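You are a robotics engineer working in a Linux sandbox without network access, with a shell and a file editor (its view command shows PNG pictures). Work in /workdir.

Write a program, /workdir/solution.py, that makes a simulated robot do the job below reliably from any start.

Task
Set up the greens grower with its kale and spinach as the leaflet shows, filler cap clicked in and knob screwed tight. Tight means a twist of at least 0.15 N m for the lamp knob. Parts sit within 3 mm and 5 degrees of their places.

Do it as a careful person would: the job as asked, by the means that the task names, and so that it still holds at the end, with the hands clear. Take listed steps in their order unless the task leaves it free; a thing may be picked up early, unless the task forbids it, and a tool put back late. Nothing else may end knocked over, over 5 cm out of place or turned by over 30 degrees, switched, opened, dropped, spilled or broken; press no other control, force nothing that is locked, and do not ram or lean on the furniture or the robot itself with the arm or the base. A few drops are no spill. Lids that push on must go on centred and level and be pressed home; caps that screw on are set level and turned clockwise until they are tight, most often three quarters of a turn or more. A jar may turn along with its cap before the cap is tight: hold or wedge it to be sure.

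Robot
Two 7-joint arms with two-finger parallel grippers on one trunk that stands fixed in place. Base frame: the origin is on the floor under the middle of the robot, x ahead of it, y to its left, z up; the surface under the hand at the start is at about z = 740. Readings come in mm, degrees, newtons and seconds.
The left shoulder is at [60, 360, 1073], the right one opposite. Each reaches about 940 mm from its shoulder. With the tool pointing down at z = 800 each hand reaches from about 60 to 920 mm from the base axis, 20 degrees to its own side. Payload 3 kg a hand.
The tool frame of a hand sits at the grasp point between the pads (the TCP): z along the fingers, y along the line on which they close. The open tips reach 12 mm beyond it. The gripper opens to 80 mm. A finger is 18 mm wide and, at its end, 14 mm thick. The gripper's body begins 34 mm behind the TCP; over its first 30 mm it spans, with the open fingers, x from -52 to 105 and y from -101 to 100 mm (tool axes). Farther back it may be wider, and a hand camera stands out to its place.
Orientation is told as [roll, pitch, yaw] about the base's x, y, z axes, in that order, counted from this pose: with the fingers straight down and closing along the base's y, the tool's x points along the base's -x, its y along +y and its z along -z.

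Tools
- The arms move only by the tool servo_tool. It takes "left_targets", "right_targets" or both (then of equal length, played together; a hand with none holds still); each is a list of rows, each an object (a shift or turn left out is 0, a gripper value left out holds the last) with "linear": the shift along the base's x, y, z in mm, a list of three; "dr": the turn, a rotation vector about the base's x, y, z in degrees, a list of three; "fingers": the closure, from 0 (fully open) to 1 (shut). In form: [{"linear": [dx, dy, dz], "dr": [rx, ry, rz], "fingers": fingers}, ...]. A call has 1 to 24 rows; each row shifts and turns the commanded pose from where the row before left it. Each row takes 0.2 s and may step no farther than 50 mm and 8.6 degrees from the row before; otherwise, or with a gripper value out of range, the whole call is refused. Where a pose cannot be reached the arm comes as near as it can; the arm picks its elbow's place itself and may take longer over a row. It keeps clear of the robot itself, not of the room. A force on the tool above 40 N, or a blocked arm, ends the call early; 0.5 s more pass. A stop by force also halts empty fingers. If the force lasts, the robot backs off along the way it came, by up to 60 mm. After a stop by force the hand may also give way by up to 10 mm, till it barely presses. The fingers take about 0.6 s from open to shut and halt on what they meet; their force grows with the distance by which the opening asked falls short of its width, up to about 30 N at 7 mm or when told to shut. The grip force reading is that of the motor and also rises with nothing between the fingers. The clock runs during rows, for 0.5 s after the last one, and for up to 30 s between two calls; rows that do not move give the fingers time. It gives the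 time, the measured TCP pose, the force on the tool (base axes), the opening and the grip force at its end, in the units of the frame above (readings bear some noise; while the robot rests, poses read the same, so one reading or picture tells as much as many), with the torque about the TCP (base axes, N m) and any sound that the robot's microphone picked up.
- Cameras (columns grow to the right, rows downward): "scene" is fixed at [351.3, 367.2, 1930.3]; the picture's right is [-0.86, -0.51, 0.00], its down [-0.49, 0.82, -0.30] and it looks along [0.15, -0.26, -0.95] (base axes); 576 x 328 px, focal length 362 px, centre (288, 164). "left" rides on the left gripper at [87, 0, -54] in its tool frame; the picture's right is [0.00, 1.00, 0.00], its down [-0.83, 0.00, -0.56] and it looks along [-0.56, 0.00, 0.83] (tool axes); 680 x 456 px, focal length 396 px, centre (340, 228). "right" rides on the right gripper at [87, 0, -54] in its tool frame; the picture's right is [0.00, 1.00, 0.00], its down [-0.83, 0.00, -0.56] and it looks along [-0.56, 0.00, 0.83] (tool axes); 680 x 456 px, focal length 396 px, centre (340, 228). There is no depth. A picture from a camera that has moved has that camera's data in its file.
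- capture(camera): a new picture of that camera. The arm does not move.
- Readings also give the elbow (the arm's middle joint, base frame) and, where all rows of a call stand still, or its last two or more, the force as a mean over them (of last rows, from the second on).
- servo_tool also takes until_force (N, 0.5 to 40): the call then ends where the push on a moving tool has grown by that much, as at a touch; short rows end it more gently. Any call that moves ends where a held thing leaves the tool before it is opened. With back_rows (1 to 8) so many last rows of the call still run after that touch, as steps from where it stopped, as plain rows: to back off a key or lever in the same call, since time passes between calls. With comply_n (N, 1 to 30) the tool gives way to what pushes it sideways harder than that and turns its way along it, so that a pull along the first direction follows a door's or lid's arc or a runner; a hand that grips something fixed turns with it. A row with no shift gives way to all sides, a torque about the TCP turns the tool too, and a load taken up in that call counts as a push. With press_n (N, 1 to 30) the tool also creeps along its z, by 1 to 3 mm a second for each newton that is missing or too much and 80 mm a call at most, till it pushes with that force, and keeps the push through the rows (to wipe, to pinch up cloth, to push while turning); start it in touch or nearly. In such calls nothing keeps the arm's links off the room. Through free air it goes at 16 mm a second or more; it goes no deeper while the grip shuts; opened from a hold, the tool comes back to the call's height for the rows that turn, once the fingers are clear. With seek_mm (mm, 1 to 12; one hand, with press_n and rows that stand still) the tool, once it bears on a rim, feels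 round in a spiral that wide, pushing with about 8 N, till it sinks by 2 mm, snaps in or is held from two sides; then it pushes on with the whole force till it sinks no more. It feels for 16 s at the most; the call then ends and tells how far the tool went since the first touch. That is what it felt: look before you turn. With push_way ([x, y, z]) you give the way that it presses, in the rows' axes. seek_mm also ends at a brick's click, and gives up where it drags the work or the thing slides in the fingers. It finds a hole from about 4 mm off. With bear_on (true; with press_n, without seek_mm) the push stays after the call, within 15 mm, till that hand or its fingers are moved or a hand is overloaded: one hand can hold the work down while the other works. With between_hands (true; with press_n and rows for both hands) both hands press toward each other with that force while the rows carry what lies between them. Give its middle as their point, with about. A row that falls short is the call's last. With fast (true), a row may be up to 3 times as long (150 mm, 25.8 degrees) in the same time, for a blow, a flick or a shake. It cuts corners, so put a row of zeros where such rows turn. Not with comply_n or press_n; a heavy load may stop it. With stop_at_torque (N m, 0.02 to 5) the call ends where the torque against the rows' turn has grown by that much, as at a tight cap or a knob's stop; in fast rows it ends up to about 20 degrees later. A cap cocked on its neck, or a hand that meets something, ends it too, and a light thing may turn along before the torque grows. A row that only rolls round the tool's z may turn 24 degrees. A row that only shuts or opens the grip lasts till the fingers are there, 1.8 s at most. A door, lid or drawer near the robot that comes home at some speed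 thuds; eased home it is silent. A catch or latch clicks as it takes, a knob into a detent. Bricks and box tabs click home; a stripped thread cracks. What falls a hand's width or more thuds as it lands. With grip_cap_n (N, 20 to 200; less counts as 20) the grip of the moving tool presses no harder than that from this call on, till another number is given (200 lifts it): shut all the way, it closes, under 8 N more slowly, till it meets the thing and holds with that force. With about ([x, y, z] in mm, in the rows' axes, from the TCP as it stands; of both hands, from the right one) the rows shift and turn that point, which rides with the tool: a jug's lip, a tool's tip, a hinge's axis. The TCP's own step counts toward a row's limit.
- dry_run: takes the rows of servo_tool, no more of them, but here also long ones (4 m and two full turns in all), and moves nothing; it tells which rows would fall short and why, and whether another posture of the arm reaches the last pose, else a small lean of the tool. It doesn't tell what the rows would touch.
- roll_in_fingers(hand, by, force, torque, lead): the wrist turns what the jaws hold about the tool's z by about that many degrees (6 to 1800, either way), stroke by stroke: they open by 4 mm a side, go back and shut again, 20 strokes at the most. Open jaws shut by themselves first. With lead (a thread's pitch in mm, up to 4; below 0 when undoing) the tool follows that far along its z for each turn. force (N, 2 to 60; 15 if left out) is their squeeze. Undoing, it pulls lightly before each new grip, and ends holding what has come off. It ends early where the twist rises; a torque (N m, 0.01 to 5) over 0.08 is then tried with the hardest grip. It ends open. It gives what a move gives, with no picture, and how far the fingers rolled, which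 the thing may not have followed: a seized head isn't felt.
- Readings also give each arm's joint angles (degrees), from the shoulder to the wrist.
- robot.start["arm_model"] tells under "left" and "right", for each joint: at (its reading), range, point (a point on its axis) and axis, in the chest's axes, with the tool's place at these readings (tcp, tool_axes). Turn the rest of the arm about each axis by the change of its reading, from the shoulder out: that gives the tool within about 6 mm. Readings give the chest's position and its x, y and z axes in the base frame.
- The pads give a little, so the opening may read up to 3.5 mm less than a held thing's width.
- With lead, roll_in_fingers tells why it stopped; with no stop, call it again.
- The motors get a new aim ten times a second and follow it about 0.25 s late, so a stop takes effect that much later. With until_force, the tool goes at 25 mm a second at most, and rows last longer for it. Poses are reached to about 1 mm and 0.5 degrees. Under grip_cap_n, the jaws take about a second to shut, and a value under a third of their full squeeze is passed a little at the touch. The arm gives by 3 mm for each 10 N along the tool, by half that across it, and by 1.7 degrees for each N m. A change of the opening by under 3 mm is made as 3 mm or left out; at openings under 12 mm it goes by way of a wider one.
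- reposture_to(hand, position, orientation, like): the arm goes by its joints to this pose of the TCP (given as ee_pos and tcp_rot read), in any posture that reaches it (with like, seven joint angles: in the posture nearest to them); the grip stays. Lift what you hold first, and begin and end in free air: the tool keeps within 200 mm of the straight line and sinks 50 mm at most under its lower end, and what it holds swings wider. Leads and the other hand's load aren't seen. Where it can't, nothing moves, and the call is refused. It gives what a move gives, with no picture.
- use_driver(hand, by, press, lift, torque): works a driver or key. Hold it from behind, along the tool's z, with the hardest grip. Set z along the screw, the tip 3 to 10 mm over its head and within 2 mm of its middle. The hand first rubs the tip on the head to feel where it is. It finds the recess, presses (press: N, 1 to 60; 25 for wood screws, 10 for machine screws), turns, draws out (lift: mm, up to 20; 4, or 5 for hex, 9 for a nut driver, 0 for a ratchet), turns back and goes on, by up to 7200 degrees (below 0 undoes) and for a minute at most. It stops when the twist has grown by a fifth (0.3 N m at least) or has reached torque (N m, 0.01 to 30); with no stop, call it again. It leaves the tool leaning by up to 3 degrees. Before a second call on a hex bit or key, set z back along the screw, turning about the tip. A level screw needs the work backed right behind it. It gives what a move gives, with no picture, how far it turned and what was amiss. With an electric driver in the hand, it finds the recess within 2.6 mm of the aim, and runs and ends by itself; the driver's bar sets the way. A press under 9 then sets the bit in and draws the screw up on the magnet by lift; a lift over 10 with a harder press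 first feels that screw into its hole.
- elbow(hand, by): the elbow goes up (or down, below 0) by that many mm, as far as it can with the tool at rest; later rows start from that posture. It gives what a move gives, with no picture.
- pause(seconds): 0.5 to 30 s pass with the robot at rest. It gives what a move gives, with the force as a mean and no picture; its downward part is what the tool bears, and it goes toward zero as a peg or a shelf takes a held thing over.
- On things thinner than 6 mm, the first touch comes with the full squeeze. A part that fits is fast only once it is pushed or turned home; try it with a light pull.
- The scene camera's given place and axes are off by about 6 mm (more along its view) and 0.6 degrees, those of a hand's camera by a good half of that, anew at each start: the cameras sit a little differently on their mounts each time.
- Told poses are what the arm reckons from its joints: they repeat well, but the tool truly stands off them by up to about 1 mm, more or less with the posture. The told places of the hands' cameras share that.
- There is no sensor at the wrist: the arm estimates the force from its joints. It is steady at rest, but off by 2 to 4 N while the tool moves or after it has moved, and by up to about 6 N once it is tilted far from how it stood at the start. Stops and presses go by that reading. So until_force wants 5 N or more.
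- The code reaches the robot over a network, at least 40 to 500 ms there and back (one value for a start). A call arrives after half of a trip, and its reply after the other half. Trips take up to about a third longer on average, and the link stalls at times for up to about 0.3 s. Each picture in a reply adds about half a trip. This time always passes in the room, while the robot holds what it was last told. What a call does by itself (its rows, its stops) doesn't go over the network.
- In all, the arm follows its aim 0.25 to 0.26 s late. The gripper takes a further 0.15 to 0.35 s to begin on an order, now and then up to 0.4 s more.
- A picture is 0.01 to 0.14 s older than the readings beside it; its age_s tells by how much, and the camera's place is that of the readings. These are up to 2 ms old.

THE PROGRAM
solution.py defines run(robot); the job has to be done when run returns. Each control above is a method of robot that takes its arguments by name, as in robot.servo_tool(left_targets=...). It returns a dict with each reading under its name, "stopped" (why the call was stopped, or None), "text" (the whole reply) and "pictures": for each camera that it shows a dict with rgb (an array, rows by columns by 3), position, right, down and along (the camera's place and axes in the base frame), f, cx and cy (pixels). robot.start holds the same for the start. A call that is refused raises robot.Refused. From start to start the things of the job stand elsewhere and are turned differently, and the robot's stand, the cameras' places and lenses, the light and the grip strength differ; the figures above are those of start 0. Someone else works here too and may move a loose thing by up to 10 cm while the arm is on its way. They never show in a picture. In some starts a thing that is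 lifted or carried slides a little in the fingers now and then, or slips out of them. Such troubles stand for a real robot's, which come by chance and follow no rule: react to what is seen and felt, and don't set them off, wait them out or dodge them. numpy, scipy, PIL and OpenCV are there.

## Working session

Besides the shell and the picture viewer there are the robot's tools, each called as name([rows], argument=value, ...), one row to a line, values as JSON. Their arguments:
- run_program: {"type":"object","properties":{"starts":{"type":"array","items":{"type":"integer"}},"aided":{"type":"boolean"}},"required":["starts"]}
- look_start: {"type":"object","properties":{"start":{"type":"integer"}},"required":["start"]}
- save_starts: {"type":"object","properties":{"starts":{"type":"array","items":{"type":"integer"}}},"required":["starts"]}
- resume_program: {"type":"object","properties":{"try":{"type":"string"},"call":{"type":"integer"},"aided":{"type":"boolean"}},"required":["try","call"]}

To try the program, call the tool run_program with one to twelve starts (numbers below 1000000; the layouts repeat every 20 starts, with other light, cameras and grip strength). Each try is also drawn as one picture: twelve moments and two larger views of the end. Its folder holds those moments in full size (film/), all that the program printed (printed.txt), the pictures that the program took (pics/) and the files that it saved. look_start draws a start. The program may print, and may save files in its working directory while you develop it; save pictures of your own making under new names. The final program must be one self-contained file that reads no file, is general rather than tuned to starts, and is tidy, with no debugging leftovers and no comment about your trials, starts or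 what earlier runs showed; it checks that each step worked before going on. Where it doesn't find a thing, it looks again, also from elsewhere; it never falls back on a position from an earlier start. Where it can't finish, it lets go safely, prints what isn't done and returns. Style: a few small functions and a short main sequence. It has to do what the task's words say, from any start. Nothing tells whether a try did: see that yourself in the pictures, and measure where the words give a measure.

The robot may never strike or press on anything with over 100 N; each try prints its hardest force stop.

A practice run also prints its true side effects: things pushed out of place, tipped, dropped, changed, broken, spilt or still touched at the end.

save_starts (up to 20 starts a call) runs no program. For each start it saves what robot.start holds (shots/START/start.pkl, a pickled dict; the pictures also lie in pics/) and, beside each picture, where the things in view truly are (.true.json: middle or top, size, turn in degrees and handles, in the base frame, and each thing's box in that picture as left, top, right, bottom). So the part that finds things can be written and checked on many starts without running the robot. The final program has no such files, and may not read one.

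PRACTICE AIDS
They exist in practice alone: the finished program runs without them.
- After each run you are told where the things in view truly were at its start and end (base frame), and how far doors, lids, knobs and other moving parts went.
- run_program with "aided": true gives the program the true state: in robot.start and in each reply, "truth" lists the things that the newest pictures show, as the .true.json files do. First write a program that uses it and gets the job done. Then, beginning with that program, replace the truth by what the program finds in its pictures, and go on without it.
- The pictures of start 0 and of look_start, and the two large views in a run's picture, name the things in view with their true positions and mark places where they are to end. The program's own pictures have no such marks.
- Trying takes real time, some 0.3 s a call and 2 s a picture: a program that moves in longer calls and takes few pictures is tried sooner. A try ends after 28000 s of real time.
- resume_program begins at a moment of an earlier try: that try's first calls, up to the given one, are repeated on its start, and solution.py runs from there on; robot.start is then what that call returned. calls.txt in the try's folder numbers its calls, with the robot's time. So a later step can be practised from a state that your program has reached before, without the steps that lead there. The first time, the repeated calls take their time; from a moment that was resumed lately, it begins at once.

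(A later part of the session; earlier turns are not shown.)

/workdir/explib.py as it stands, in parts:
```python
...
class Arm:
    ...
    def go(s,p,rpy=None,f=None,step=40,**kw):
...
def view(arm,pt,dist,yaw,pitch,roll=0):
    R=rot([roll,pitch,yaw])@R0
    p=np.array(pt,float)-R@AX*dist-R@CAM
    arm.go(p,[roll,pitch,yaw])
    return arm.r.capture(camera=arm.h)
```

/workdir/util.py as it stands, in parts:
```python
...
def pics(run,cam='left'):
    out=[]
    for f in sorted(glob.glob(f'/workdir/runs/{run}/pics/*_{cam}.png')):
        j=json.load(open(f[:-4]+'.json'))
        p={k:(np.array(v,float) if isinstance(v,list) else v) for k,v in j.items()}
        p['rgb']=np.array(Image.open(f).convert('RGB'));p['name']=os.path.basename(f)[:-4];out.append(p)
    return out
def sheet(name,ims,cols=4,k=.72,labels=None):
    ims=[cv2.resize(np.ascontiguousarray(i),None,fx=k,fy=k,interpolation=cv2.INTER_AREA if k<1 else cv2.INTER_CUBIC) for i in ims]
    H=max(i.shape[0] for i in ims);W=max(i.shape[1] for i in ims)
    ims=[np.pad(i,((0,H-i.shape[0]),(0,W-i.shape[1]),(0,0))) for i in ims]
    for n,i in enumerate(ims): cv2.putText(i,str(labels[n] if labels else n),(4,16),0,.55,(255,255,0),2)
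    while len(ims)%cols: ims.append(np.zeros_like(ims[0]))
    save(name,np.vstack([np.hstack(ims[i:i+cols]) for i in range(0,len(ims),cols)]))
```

View /workdir/v/a.png

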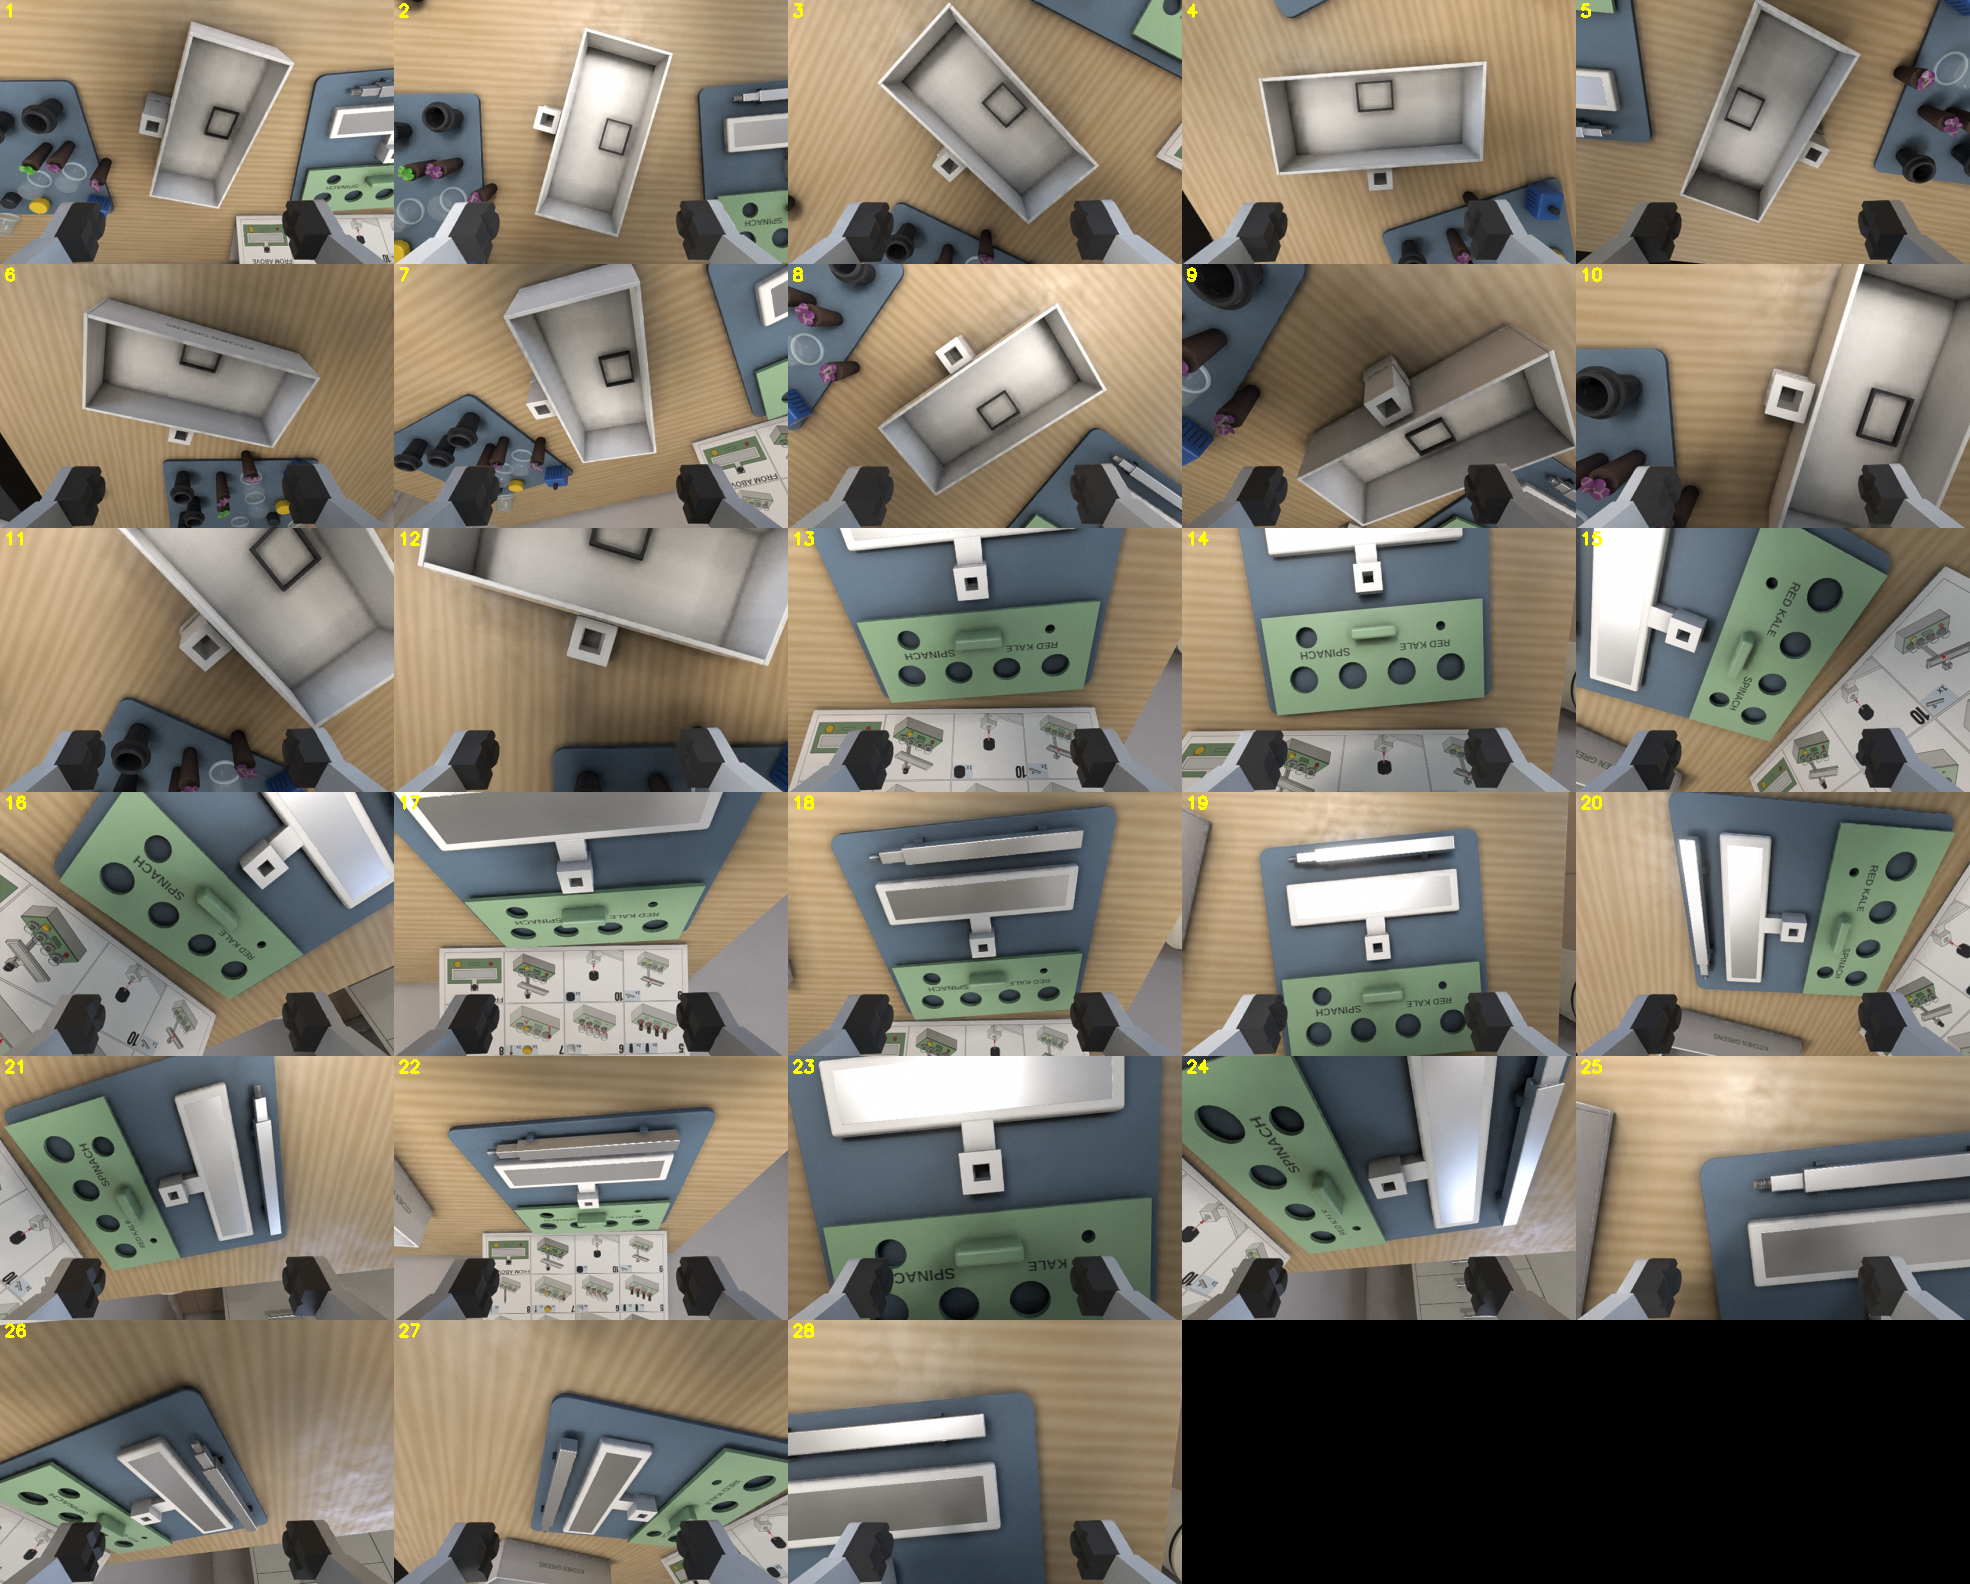

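View /workdir/v/b.png

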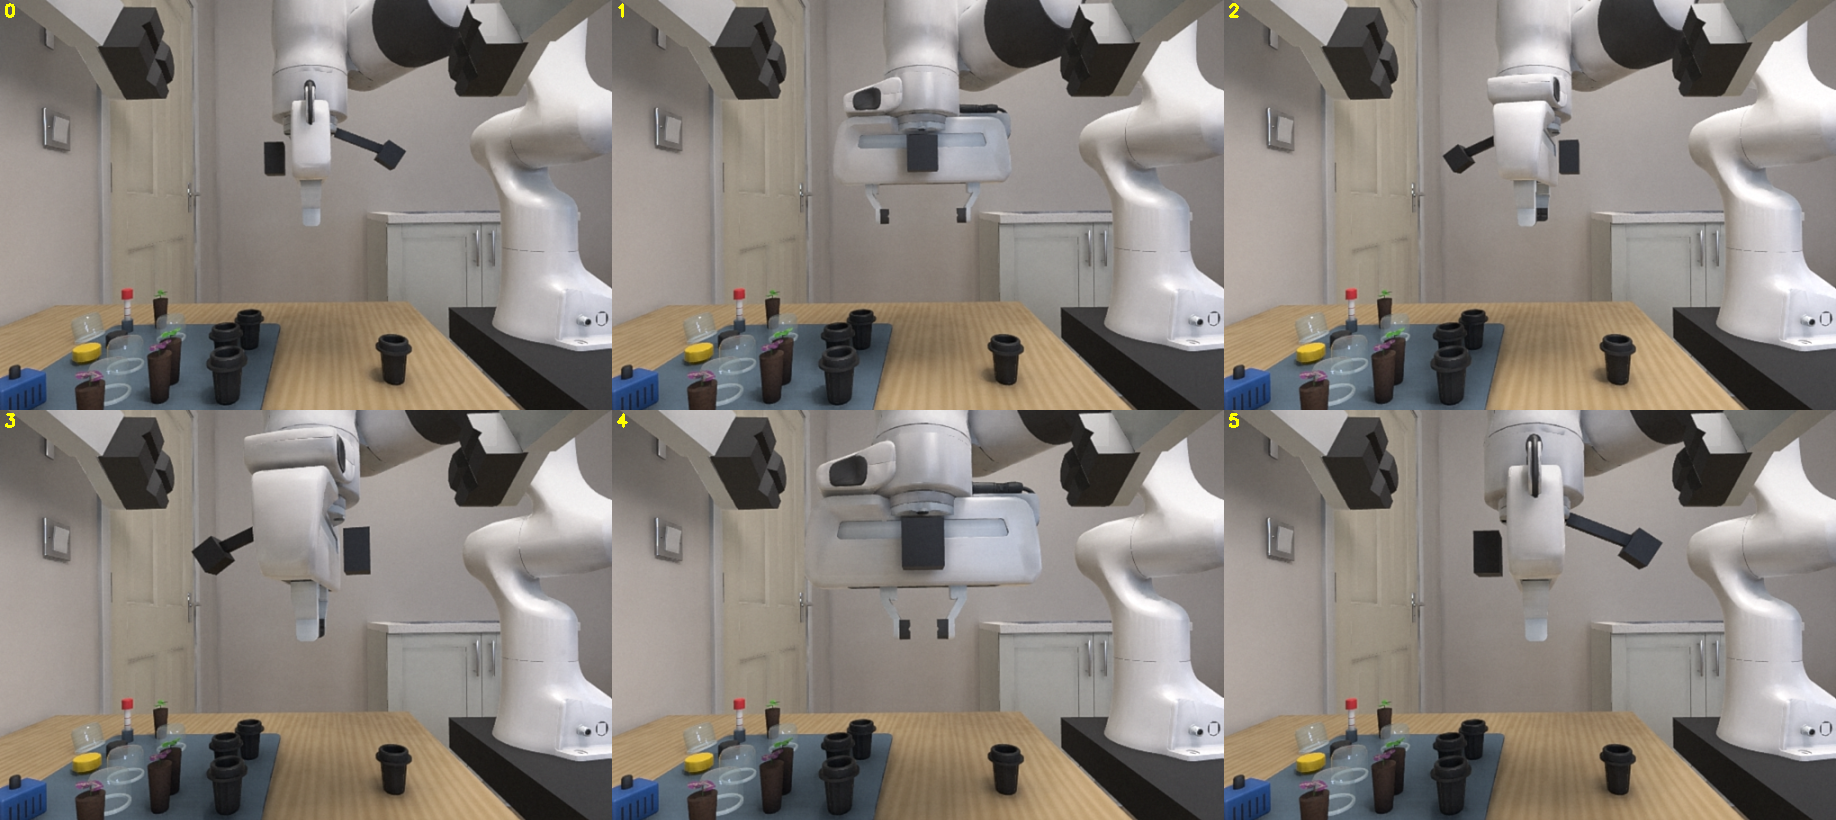

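```bash
cd /workdir; cat explib.py > solution.py; cat >> solution.py <<'E'
def run(robot):
    L=Arm(robot,'left');Rr=Arm(robot,'right')
    L.go([400,480,1050],[0,0,0])
    T=[667,109,790]
    for yaw,pitch,d in ((30,0,330),(30,20,300),(90,20,300),(150,15,300),(80,-10,300),(-10,10,300)):
        view(Rr,T,d,yaw,pitch)
    M=[650,-200,760]
    for yaw,pitch,d in ((0,30,380),(0,0,330),(90,10,330),(-80,10,330),(170,20,330)):
        view(Rr,M,d,yaw,pitch)
    Rr.go([600,-200,1000],[0,0,0])
    for pt,vs in (([763,-82,770],((0,0,190),(60,-20,190),(20,15,180))),([763,-190,760],((0,0,200),(-70,-15,230),(20,15,170))),([763,-298,780],((0,0,190),(70,-25,220),(-60,-25,200))),
        ([543,-226,775],((0,-30,200),(0,25,170),(70,-25,200))),([481,-356,760],((0,25,180),(60,0,180),(-40,-10,180))),([799,-369,752],((0,10,190),(-60,0,180))),([588,-311,765],((0,0,170),(60,-25,200),(0,25,170))),([600,-140,775],((0,0,190),(0,25,180)))):
        for yaw,pitch,d in vs:
            Rr.go([Rr.p[0],Rr.p[1],930])
            view(Rr,pt,d,yaw,pitch)
    Rr.go([500,-300,1000],[0,0,0])
    # move the tank, held by its front wall
    a=np.radians(172);ex=np.array([np.cos(a),np.sin(a),0]);ey=np.array([-np.sin(a),np.cos(a),0])
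    c=np.array([667,109,0.])-ey*18
    g=c+ey*78
    L.go([g[0],g[1],950],[0,0,82],f=0.0)
    L.go([g[0],g[1],797],[0,0,82]); robot.capture(camera='left')
    r=robot.servo_tool(left_targets=[{'fingers':1}]);print(r['text'])
    r=L.go([g[0],g[1],830]); r=robot.pause(seconds=1);print(r['text']); robot.capture(camera='left')
    L.go([420,g[1],830]);L.go([420,g[1],830],[0,0,40]);robot.capture(camera='left')
    L.go([420,g[1],800]);L.go([420,g[1],796],step=2);robot.servo_tool(left_targets=[{'fingers':0}]);L.go([420,g[1],950]);robot.capture(camera='left')
E
```

```text
(no output)
```

run_program(starts=[17])

```text
start 17: the program ran to its end; ended at 130 s after 106 calls; force stops 0; side effects: none; picture: runs/004_start17/film.png
truly, at the start (base frame, mm): grower tank middle [667.0, 109.0, 775.0], turned 172.0 degrees; water pump middle [763.0, -82.0, 771.0], turned -90.0 degrees; planting deck middle [717.0, 423.0, 765.0], turned -94.0 degrees; net basket middle [543.0, -82.0, 774.0], turned -90.0 degrees; kale plug middle [639.0, -197.0, 773.0], turned 121.0 degrees; clear dome middle [674.0, -64.0, 767.0], turned -8.0 degrees; net basket middle [527.0, -162.0, 774.0], turned 16.0 degrees; kale plug middle [774.0, -24.0, 765.0], turned 100.0 degrees; clear dome middle [691.0, -154.0, 767.0], turned -90.0 degrees; net basket middle [543.0, -226.0, 774.0], turned -90.0 degrees; spinach plug middle [799.0, -369.0, 751.0], turned -8.0 degrees; clear dome middle [691.0, -226.0, 767.0], turned -90.0 degrees; net basket middle [481.0, -356.0, 758.0], turned 105.0 degrees; spinach plug middle [599.0, -140.0, 773.0], turned 83.0 degrees; clear dome middle [588.0, -311.0, 767.0], turned -173.0 degrees; water gauge middle [763.0, -298.0, 784.0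], turned -90.0 degrees
truly, at the end (base frame, mm): grower tank middle [458.0, 80.0, 778.0], turned 131.0 degrees; water pump middle [763.0, -82.0, 771.0], turned -90.0 degrees; planting deck middle [717.0, 423.0, 765.0], turned -94.0 degrees; net basket middle [543.0, -82.0, 774.0], turned -90.0 degrees; kale plug middle [639.0, -197.0, 773.0], turned 121.0 degrees; clear dome middle [674.0, -64.0, 767.0], turned -8.0 degrees; net basket middle [527.0, -162.0, 774.0], turned 16.0 degrees; kale plug middle [774.0, -24.0, 765.0], turned 100.0 degrees; clear dome middle [691.0, -154.0, 767.0], turned -90.0 degrees; net basket middle [543.0, -226.0, 774.0], turned -90.0 degrees; spinach plug middle [799.0, -369.0, 751.0], turned -8.0 degrees; clear dome middle [691.0, -226.0, 767.0], turned -90.0 degrees; net basket middle [481.0, -356.0, 758.0], turned 105.0 degrees; spinach plug middle [599.0, -140.0, 773.0], turned 83.0 degrees; clear dome middle [588.0, -311.0, 767.0], turned -173.0 degrees; water gauge middle [763.0, -298.0, 784.0], turned -90.0 degrees
> [659.2, 50.2, 798.0] [0.0, -0.1, 82.0] None [25.7, 43.4, 1.8, 96.7, -2.1, 40.0, 110.7] 114.0 []
time_s: 116.5
left_ee_pos: [658.8, 50.4, 797.6]
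left_tcp_rot: [0.0, -0.2, 81.8]
left_wrist_force: [-5.2, 1.0, 1.1]
left_mean force: [-1.72, -1.12, 1.05]
left_moment: [0.2, -0.42, -0.18]
left_finger_gap: 31.9
left_finger_force: 26.9
left_joint angles: [25.8, 43.4, 1.7, 96.7, -2.2, 40.1, 110.5]
left_elbow: [308.1, 236.9, 1245.9]
right_ee_pos: [414.3, -447.7, 1017.9]
right_tcp_rot: [-10.8, 13.4, -88.5]
right_wrist_force: [-0.1, -0.6, -0.1]
right_mean force: [-0.2, -0.57, -0.03]
right_moment: [0.12, -0.07, 0.08]
right_finger_gap: 80.0
right_finger_force: 0.0
right_joint angles: [90.7, 46.8, -116.5, 142.0, 42.6, 87.3, 33.9]
right_elbow: [130.9, -154.1, 1315.9]
left joints allow a turn about the tool's z of: [350.0, -40.0]
chest position: [-0.1, 0.1, 1073.0]
chest axes: [[1.0, 0.0, 0.0001], [0.0, 1.0, 0.0], [-0.0001, 0.0, 1.0]]
left go [658.6  49.6 830. ] None -> [659.8, 49.9, 832.3] [0.0, 0.0, 82.0] None [25.7, 39.6, 1.8, 97.5, -1.6, 43.0, 110.3] 118.0 []
time_s: 119.6
left_ee_pos: [659.8, 49.6, 832.0]
left_tcp_rot: [0.0, -0.2, 82.1]
left_wrist_force: [-0.7, -1.7, -6.6]
left_mean force: [-1.08, -1.4, -7.2]
left_moment: [-0.04, 0.09, -0.19]
left_finger_gap: 31.9
left_finger_force: 27.1
left_joint angles: [25.9, 39.7, 1.7, 97.3, -1.8, 43.1, 110.5]
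left_elbow: [297.1, 242.2, 1264.0]
right_ee_pos: [414.5, -447.7, 1017.7]
right_tcp_rot: [-10.8, 13.4, -88.5]
right_wrist_force: [0.9, 0.3, 0.6]
right_mean force: [0.85, 0.42, 0.55]
right_moment: [-0.09, -0.21, 0.17]
right_finger_gap: 80.0
right_finger_force: 0.0
right_joint angles: [90.7, 46.8, -116.5, 142.0, 42.6, 87.3, 33.9]
right_elbow: [130.9, -154.1, 1315.9]
chest position: [0.1, -0.0, 1073.0]
chest axes: [[1.0, 0.0, -0.0001], [0.0, 1.0, 0.0], [0.0001, 0.0, 1.0]]
left go [420.   49.6 830. ] None -> [420.4, 49.9, 831.7] [0.0, -0.1, 81.7] None [52.0, 14.8, -10.3, 142.0, 6.4, 23.6, 117.9] 121.5 []
left go [420.   49.6 830. ] [0, 0, 40] -> [420.9, 50.1, 831.7] [0.0, 0.2, 40.4] None [44.2, 14.6, -3.2, 141.9, 2.6, 23.6, 79.1] 123.4 []
left go [420.   49.6 800. ] None -> [420.4, 47.8, 806.3] [0.0, -0.2, 40.2] None [44.5, 18.8, -3.2, 141.2, 2.4, 20.0, 79.4] 124.3 []
left go [420.   49.6 796. ] None -> [420.1, 47.3, 804.6] [-0.5, -0.5, 40.5] None [45.0, 19.0, -3.5, 141.4, 2.1, 19.0, 80.2] 125.3 []
left go [420.   49.6 950. ] None -> [420.6, 49.4, 950.2] [-0.1, 0.1, 40.0] None [44.2, -1.8, -3.4, 140.5, 0.0, 41.2, 80.7] 130.1 []
```

```bash
cd /workdir; grep '^right go' runs/004_start17/printed.txt | grep -v '\] None ->' | cut -c9-170; python3 -c "
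from util import *
P=pics('004_start17','right');print(len(P))
sheet('a',[p['rgb'][::-1,::-1] for p in P[7:32]],5,.58,list(range(7,34)))
"
```

```text
 [ 582.1   60.  1009.3] [0, 0, 30] -> [582.1, 60.4, 1008.5] [0.0, 0.0, 30.1] None [23.0, 25.5, 18.6, 94.1, -8.9, 61.8, 14.2] 4.5 []
 [ 658.5  104.1 1000.5] [0, 20, 30] -> [637.8, 91.7, 1003.3] [0.1, 14.7, 30.0] None [31.5, 58.5, 15.8, 36.4, -10.6, 100.7, 11.1] 6.2 []
 [ 667.    99.2 1000.5] [0, 20, 90] -> [646.9, 87.4, 1002.3] [0.0, 15.0, 90.1] None [30.9, 50.1, 18.2, 52.9, -24.5, 89.6, -43.4] 8.5 []
 [691.3  95.  998.8] [0, 15, 150] -> [671.0, 83.0, 1000.7] [-0.1, 9.7, 150.0] None [19.4, 43.2, 28.0, 70.5, -30.0, 69.1, -99.2] 10.8 []
 [647.3  -3.  967.4] [0, -10, 80] -> [627.3, -14.9, 969.7] [0.2, -15.6, 79.8] None [3.0, 24.2, 28.5, 107.9, 1.5, 40.9, -52.4] 13.5 []
 [621.5 117.  995.6] [0, 10, -10] -> [600.8, 105.6, 997.5] [-0.1, 4.4, -10.3] None [32.7, 35.8, 9.9, 77.5, -2.6, 70.0, 52.1] 16.6 []
 [ 671.2 -200.  1048.8] [0, 30, 0] -> [651.0, -211.7, 1051.4] [0.3, 24.7, 0.1] None [7.9, 28.3, 5.7, 79.4, 3.2, 96.4, 13.0] 19.1 []
 [ 552.  -200.   979.3] [0, 0, 0] -> [531.3, -211.8, 980.8] [0.1, -5.3, -0.1] None [10.5, -4.2, 7.3, 139.5, -1.5, 39.6, 19.0] 20.6 []
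 [ 650.  -258.4  993. ] [0, 10, 90] -> [630.4, -269.7, 994.8] [-0.1, 4.5, 90.2] None [5.0, 10.2, 5.3, 117.2, -6.7, 53.6, -76.0] 23.8 []
 [ 639.9 -142.5  993. ] [0, 10, -80] -> [618.6, -153.2, 993.7] [-0.2, 4.5, -80.2] None [22.6, 12.5, -3.5, 114.3, 6.6, 52.8, 95.4] 28.9 []
 [ 666.8 -203.   999.6] [0, 20, 170] -> [635.2, -189.5, 998.6] [2.4, 11.1, -146.5] None [88.2, 84.2, -101.9, 115.8, 88.3, 90.8, 118.5] 32.1 []
 [ 600 -200 1000] [0, 0, 0] -> [635.4, -190.1, 998.2] [2.3, 11.0, -146.6] None [88.0, 84.1, -101.8, 115.7, 88.2, 90.7, 118.5] 33.0 []
 [743.5 -82.  873.3] [0, 0, 0] -> [656.2, -173.6, 920.4] [2.7, 11.3, -145.5] None [86.8, 85.5, -92.4, 113.2, 93.6, 82.7, 118.7] 35.2 []
 [ 736.2 -128.5  860.4] [0, -20, 60] -> [648.1, -217.8, 869.9] [15.3, 27.8, -80.6] None [77.5, 76.1, -82.9, 120.3, 110.6, 89.0, 39.7] 38.3 []
 [773.5 -78.2 865.4] [0, 15, 20] -> [685.3, -168.1, 874.8] [-5.9, -1.3, -126.1] None [72.0, 83.1, -86.5, 93.1, 83.6, 92.2, 105.4] 41.4 []
 [ 737.9 -190.   871.6] [0, 0, 0] -> [649.4, -280.3, 880.7] [2.5, 11.8, -145.4] None [80.2, 79.9, -85.8, 119.6, 94.1, 75.8, 105.0] 43.9 []
 [ 737.1 -118.7  881. ] [0, -15, -70] -> [649.7, -269.4, 932.1] [4.7, 12.8, -155.4] None [84.0, 79.6, -91.3, 120.2, 89.5, 75.6, 118.4] 45.9 []
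 [ 776.6 -185.1  846. ] [0, 15, 20] -> [689.0, -334.2, 866.0] [-25.9, 13.4, -72.1] None [43.0, 77.4, -76.4, 72.7, 64.1, 108.5, 41.3] 49.9 []
 [ 743.5 -298.   883.3] [0, 0, 0] -> [655.3, -446.5, 903.1] [-10.4, 13.7, -88.5] None [46.9, 71.4, -82.9, 98.3, 73.0, 97.8, 38.5] 52.6 []
 [ 733.2 -379.8  880.8] [0, -25, 70] -> [646.2, -528.4, 900.8] [14.8, 11.6, -12.7] None [35.9, 65.1, -77.0, 96.9, 69.3, 93.7, -41.1] 56.5 []
 [ 728.  -237.4  870.5] [0, -25, -60] -> [641.2, -386.1, 890.9] [15.2, 11.6, -143.2] None [76.8, 74.9, -83.1, 125.9, 92.6, 59.6, 93.3] 61.6 []
 [ 465.4 -226.   859.1] [0, -30, 0] -> [377.9, -374.3, 878.9] [20.1, 10.8, -81.8] None [111.7, 65.4, -98.2, 172.5, 102.6, 70.7, 14.5] 64.9 []
 [ 572.1 -226.   857.2] [0, 25, 0] -> [484.6, -373.9, 876.8] [-36.4, 12.8, -94.4] None [63.4, 60.9, -78.2, 119.2, 51.7, 101.5, 43.7] 68.0 []
 [ 519.1 -291.7  865.5] [0, -25, 70] -> [432.2, -440.2, 884.4] [15.0, 11.4, -12.5] None [75.9, 35.8, -90.9, 146.9, 55.8, 66.2, -44.4] 71.9 []
 [ 508.6 -356.   852. ] [0, 25, 0] -> [421.3, -503.7, 871.5] [-36.4, 12.7, -94.5] None [53.5, 62.0, -79.5, 126.2, 45.8, 94.5, 28.7] 75.8 []
 [ 474.  -368.   855.1] [0, 0, 60] -> [386.5, -515.6, 874.7] [-10.6, 13.4, -28.2] None [74.3, 46.9, -88.5, 150.2, 46.4, 58.2, -29.0] 79.3 []
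 [ 457.9 -336.6  851.2] [0, -10, -40] -> [371.6, -485.2, 870.4] [-0.3, 12.8, -126.2] None [81.7, 54.9, -96.6, 161.7, 81.9, 67.9, 44.6] 83.6 []
 [ 797.7 -369.   857.2] [0, 10, 0] -> [711.2, -518.0, 876.3] [-20.8, 13.7, -90.9] None [17.2, 67.6, -60.3, 65.3, 54.3, 99.7, 50.9] 87.2 []
 [ 792.  -357.   847.1] [0, 0, -60] -> [705.3, -505.1, 865.6] [-10.4, 13.5, -148.7] None [35.0, 61.4, -67.1, 97.3, 77.1, 75.7, 92.0] 90.5 []
 [ 579.7 -311.   851.8] [0, 0, 0] -> [493.4, -459.1, 870.1] [-10.6, 13.6, -88.4] None [61.6, 46.3, -79.1, 133.2, 57.7, 72.1, 30.6] 94.0 []
 [ 553.  -371.6  855.5] [0, -25, 60] -> [466.5, -519.6, 873.8] [15.0, 11.4, -22.6] None [49.2, 29.7, -74.6, 137.5, 50.6, 61.3, -38.5] 97.5 []
 [ 617.1 -311.   847.2] [0, 25, 0] -> [530.6, -458.7, 864.8] [-36.4, 12.5, -94.1] None [43.8, 57.4, -68.1, 106.8, 43.9, 97.0, 43.8] 101.2 []
 [ 580.5 -140.   878.3] [0, 0, 0] -> [493.7, -288.1, 896.5] [-10.4, 13.3, -88.3] None [89.3, 47.7, -87.0, 136.7, 63.2, 75.5, 48.1] 104.1 []
 [ 627.6 -140.   867. ] [0, 25, 0] -> [541.0, -287.6, 885.5] [-36.4, 12.8, -94.1] None [60.6, 53.1, -68.7, 108.0, 50.1, 100.2, 59.0] 106.6 []
 [ 500 -300 1000] [0, 0, 0] -> [413.5, -448.4, 1018.1] [-10.6, 13.5, -88.4] None [90.8, 46.8, -116.7, 142.2, 42.7, 87.2, 33.7] 108.7 []
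34
```

View /workdir/v/a.png

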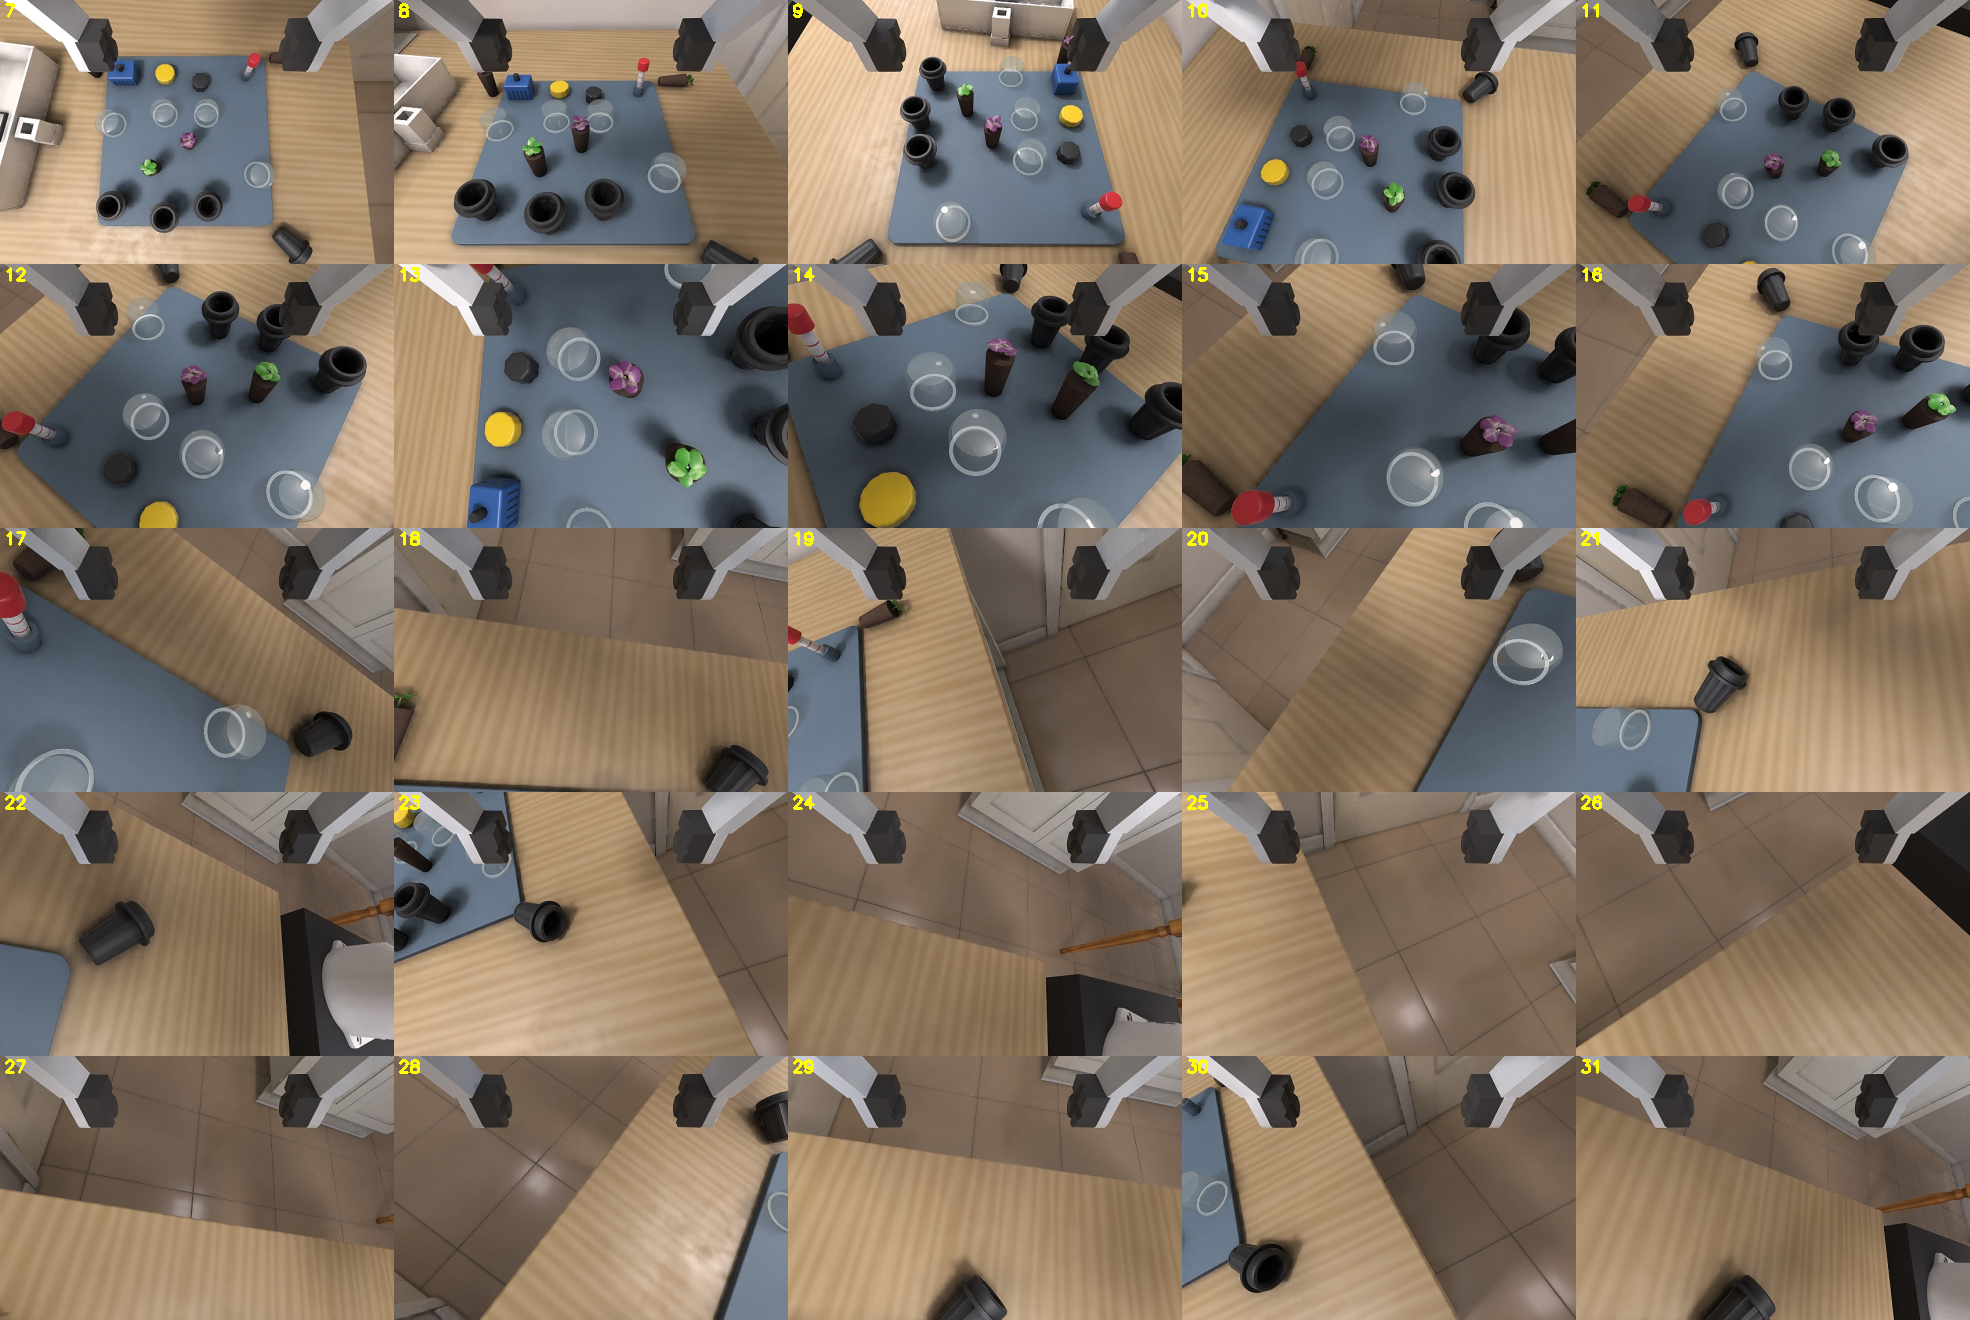

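```bash
cd /workdir; cat > explib.py <<'E'
import numpy as np, pickle
from scipy.spatial.transform import Rotation as Rot
R0=np.diag([-1.,1.,-1.])
def rot(rpy): return Rot.from_euler('xyz',rpy,degrees=True).as_matrix()
CAM=np.array([87.,0,-54]); AX=np.array([-.5606,0,.8281])
class Arm:
    def __init__(s,robot,h):
        s.r=robot;s.h=h;s.last=robot.start
        m=robot.start['arm_model'][h];s.m={k:np.array(v,float) for k,v in m.items()}
        s.m['point']+=[0,0,1073];s.m['tcp']+=[0,0,1073]
    @property
    def p(s): return np.array(s.last[s.h+'_ee_pos'],float)
    @property
    def R(s): return rot(s.last[s.h+'_tcp_rot'])
    def fk(s,q):
        m=s.m;R=np.eye(3);t=np.zeros(3);P=[];A=[]
        for a,pt,d in zip(m['axis'],m['point'],np.radians(q-m['at'])):
            P.append(R@pt+t);A.append(R@a)
            Q=Rot.from_rotvec(a*d).as_matrix();t=t+R@(pt-Q@pt);R=R@Q
        p=R@m['tcp']+t;A=np.array(A)
        return p,R@m['tool_axes'].T,np.vstack([np.cross(A,p-np.array(P)).T/300,A.T])
    def ik(s,p,R):
        best=None;lo,hi=s.m['range'].T;sg=1 if s.h=='right' else -1
        az=np.degrees(np.arctan2(p[1]+sg*360,p[0]-60))
        for j7 in (-100,0,100):
            q=np.array([sg*az,15,0,120,0,50,j7-45.])
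            for it in range(60):
                pp,RR,J=s.fk(q)
                e=np.r_[(p-pp)/300,Rot.from_matrix(R@RR.T).as_rotvec()]
                Ji=J.T@np.linalg.inv(J@J.T+1e-4*np.eye(6))
                g=np.zeros(7);g[2]=-np.radians(q[2])*.5;g[4]=-np.radians(q[4])*.15
                dq=np.degrees(Ji@e+(np.eye(7)-Ji@J)@g);dq*=min(1,25/abs(dq).max())
                q=np.clip(q+dq,lo+2,hi-2)
            if np.linalg.norm(e)<3e-3:
                c=abs(q[2])+abs(q[4])*.3+abs(q[6]+45)*.1
                if best is None or c<best[0]: best=(c,q)
        return None if best is None else best[1]
    def jump(s,p,rpy):
        q=s.ik(np.array(p,float),rot(rpy)@R0)
        if q is None: print('NO IK',p,rpy);return False
        t=s.last['time_s']
        try: s.last=s.r.reposture_to(hand=s.h,position=list(map(float,p)),orientation=list(map(float,rpy)),like=list(map(float,q)))
        except s.r.Refused as e: print('REFUSED',e,p,rpy);return False
        print(s.h,'jump err',np.round(s.p-p,1),np.round(Rot.from_matrix(s.R@rot(rpy).T).as_rotvec(degrees=True),1),s.last['stopped'],np.round(q),np.round(s.last[s.h+'_joint angles']-q),round(s.last['time_s']-t,1))
        return True
    def go(s,p,rpy=None,f=None,step=40,**kw):
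        R=s.R if rpy is None else rot(rpy)
        d=np.array(p,float)-s.p; rv=Rot.from_matrix(R@s.R.T).as_rotvec(degrees=True)
        n=int(max(1,np.ceil(np.linalg.norm(d)/step),np.ceil(np.linalg.norm(rv)/8)))
        row={'linear':list(d/n),'dr':list(rv/n)}
        if f is not None: row['fingers']=f
        while n>0:
            k=min(24,n);n-=k
            s.last=s.r.servo_tool(**{s.h+'_targets':[row]*k},**kw)
        print(s.h,'go',np.round(d,1),'err',np.round(s.p-p,1),np.round(Rot.from_matrix(s.R@R.T).as_rotvec(degrees=True),1),s.last['stopped'],s.last[s.h+'_wrist_force'])
        return s.last
def view(arm,pt,dist,yaw,pitch,roll=0):
    R=rot([roll,pitch,yaw])@R0
    p=np.array(pt,float)-R@AX*dist-R@CAM
    if arm.p[2]<950: arm.go([*arm.p[:2],950])
    if arm.jump([*p[:2],max(p[2],950)],[roll,pitch,yaw]):
        if p[2]<950: arm.go(p,[roll,pitch,yaw])
        return arm.r.capture(camera=arm.h)
E
cat explib.py > solution.py; cat >> solution.py <<'E'
def run(robot):
    L=Arm(robot,'left');Rr=Arm(robot,'right')
    L.jump([400,480,1050],[0,0,0])
    T=[667,109,790]
    for yaw,pitch,d in ((30,0,330),(90,10,300),(150,10,300),(80,-10,300),(-10,0,300)):
        view(Rr,T,d,yaw,pitch)
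    M=[650,-200,760]
    for yaw,pitch,d in ((0,30,380),(90,10,330),(-80,10,330),(170,20,330)):
        view(Rr,M,d,yaw,pitch)
    for pt,vs in (([763,-82,770],((0,0,190),(60,-20,190),(20,15,180))),([763,-190,760],((0,0,200),(-70,-15,230),(20,15,170))),([763,-298,780],((0,0,190),(70,-25,220),(-60,-25,200))),
        ([543,-226,775],((0,-30,200),(0,25,170),(70,-25,200))),([481,-356,760],((0,25,180),(60,0,180),(-40,-10,180))),([799,-369,752],((0,10,190),(-60,0,180))),([588,-311,765],((0,0,170),(60,-25,200),(0,25,170))),([600,-140,775],((0,0,190),(0,25,180)))):
        for yaw,pitch,d in vs:
            view(Rr,pt,d,yaw,pitch)
    Rr.go([450,-400,950],[0,0,0])
    for p in ([450,-420,840],[430,-100,880],[450,-420,800]):
        Rr.go([p[0],p[1],900],[0,0,0]);Rr.go([p[0],p[1],900],[0,0,0]);Rr.go(p,[0,0,0]);Rr.go(p,[0,0,0]);Rr.go(p,[0,0,0]);Rr.go(np.add(p,[0,0,-10]),[0,0,0],step=2);Rr.go([p[0],p[1],900],[0,0,0])
    Rr.go([560,-450,800],[0,0,0])
    for pt,yaw in (([763,-298,775],90),([763,-190,760],60)):
        view(Rr,pt,260 if yaw==90 else 330,yaw,-45)
E
```

```text
(no output)
```

run_program(starts=[17])

```text
start 17: the program ran to its end; ended at 186 s after 134 calls; force stops 0; side effects: none; picture: runs/005_start17/film.png
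truly, at the start (base frame, mm): grower tank middle [667.0, 109.0, 775.0], turned 172.0 degrees; water pump middle [763.0, -82.0, 771.0], turned -90.0 degrees; planting deck middle [717.0, 423.0, 765.0], turned -94.0 degrees; net basket middle [543.0, -82.0, 774.0], turned -90.0 degrees; kale plug middle [639.0, -197.0, 773.0], turned 121.0 degrees; clear dome middle [674.0, -64.0, 767.0], turned -8.0 degrees; net basket middle [527.0, -162.0, 774.0], turned 16.0 degrees; kale plug middle [774.0, -24.0, 765.0], turned 100.0 degrees; clear dome middle [691.0, -154.0, 767.0], turned -90.0 degrees; net basket middle [543.0, -226.0, 774.0], turned -90.0 degrees; spinach plug middle [799.0, -369.0, 751.0], turned -8.0 degrees; clear dome middle [691.0, -226.0, 767.0], turned -90.0 degrees; net basket middle [481.0, -356.0, 758.0], turned 105.0 degrees; spinach plug middle [599.0, -140.0, 773.0], turned 83.0 degrees; clear dome middle [588.0, -311.0, 767.0], turned -173.0 degrees; water gauge middle [763.0, -298.0, 784.0], turned -90.0 degrees
truly, at the end (base frame, mm): grower tank middle [667.0, 109.0, 775.0], turned 172.0 degrees; water pump middle [763.0, -82.0, 771.0], turned -90.0 degrees; planting deck middle [717.0, 423.0, 765.0], turned -94.0 degrees; net basket middle [543.0, -82.0, 774.0], turned -90.0 degrees; kale plug middle [639.0, -197.0, 773.0], turned 121.0 degrees; clear dome middle [674.0, -64.0, 767.0], turned -8.0 degrees; net basket middle [527.0, -162.0, 774.0], turned 16.0 degrees; kale plug middle [774.0, -24.0, 765.0], turned 100.0 degrees; clear dome middle [691.0, -154.0, 767.0], turned -90.0 degrees; net basket middle [543.0, -226.0, 774.0], turned -90.0 degrees; spinach plug middle [799.0, -369.0, 751.0], turned -8.0 degrees; clear dome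 middle [691.0, -226.0, 767.0], turned -90.0 degrees; net basket middle [481.0, -356.0, 758.0], turned 105.0 degrees; spinach plug middle [599.0, -140.0, 773.0], turned 83.0 degrees; clear dome middle [588.0, -311.0, 767.0], turned -173.0 degrees; water gauge middle [763.0, -298.0, 784.0], turned -90.0 degrees
0.2] None [-0.2, 1.2, 0.7]
right go [-0.6  0.5 -0.1] err [-0.6  0.8  0.2] [-0.1  0.4  0.3] None [0.9, 0.4, -0.2]
right go [  0.6  -0.8 -60.2] err [ 0.2 -1.1  0. ] [-0.  -0.1 -0.2] None [-1.9, 0.5, -0.1]
right go [-0.2  1.1  0. ] err [-0.2  0.5 -0.1] [ 0.  -0.1  0.3] None [-1.1, 0.8, 0.0]
right go [ 0.2 -0.5  0.1] err [-0.2  0.4 -0.1] [-0.  -0.2 -0.3] None [-1.3, 0.6, -0.3]
right go [ 0.2 -0.4 -9.9] err [ 0.4 -0.2  0. ] [-0.   0.2  0.2] None [-1.1, 0.9, 0.8]
right go [-0.4  0.2 70. ] err [ 0.2 -0.5 -0.2] [-0.1 -0.   0.1] None [1.0, 1.0, -1.3]
right go [-2.020e+01  3.205e+02  2.000e-01] err [ 0.4 -0.4  0.6] [0.  0.  0.1] None [-0.3, 0.2, -1.7]
right go [-0.4  0.4 -0.6] err [ 0.2  0.5 -0.3] [ 0.   0.  -0.4] None [0.4, 0.0, -0.7]
right go [ -0.2  -0.5 -19.7] err [-0.5  0.5  0.2] [0.  0.  0.1] None [0.2, 1.1, 0.4]
right go [ 0.5 -0.5 -0.2] err [ 0.2 -0.6 -0.2] [0.  0.  0.1] None [-0.9, 1.7, -0.1]
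right go [-0.2  0.6  0.2] err [ 0.   0.4 -0.2] [0.  0.  0.1] None [-0.4, 1.4, -0.1]
right go [ 0.  -0.4 -9.8] err [ 0.3 -0.4  0.3] [-0.   0.1  0.1] None [0.4, 2.0, 0.2]
right go [-0.3  0.4 29.7] err [-0.1  0.7  0.4] [ 0.   0.  -0.4] None [-0.7, 2.1, -1.5]
right go [  20.1 -320.7   -0.4] err [-0.8 -0.5 -0.3] [0.2 0.  0. ] None [-0.5, 1.3, -0.4]
right go [0.8 0.5 0.3] err [0.  0.8 0.7] [0. 0. 0.] None [-0.5, 1.5, -0.5]
right go [   0.    -0.8 -100.7] err [ 0.3  0.3 -1.1] [-0.2 -0.2  0.1] None [-0.3, 0.9, -0.1]
right go [-0.3 -0.3  1.1] err [-0.2 -0.6  0.9] [-0.3 -0.2 -0. ] None [-0.9, 0.8, -0.6]
right go [ 0.2  0.6 -0.9] err [ 0.   0.1 -0.6] [ 0.1  0.4 -0. ] None [0.3, 0.2, -1.4]
right go [ 0.  -0.1 -9.4] err [-0.2  0.1  0.2] [ 0.2 -0.2  0. ] None [1.2, 0.9, -0.3]
right go [ 2.000e-01 -1.000e-01  1.098e+02] err [ 0.3 -0.6 -0.2] [ 0.  -0.1  0. ] None [0.2, 0.6, -1.4]
right go [109.7 -29.4 -99.8] err [-0.3  1.   0.3] [ 0.1  0.2 -0. ] None [-0.1, 1.3, 0.5]
right go [  0.    0.  149.7] err [-0.1 -0.6  0. ] [-0.2  0.  -0.1] None [0.1, 0.6, 0.0]
right jump err [-0.2 -0.1  0.2] [0.  0.1 0. ] None [ -23.   46.    8.   73.   38.   80. -120.] [-1.  0.  1. -0. -1. -0.  0.] 3.4
right go [ 2.000e-01  1.000e-01 -1.027e+02] err [ 0.2 -0.2  0.7] [ 0.1 -0.3  0.1] None [0.5, -0.1, 2.4]
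right go [  0.    0.  101.8] err [ 0.1  0.2 -0.8] [-0.2  0.2 -0.1] None [0.7, 2.0, 1.0]
right jump err [-0.2  0.2 -0.2] [-0.1  0.1 -0.1] None [ -14.   14.    4.  124.   65.   46. -120.] [-2. -0.  2.  0. -0. -0.  0.] 2.3
right go [   0.2   -0.2 -104. ] err [0.5 0.1 0.3] [ 0.  -0.   0.2] None [1.9, 0.5, 1.7]
```

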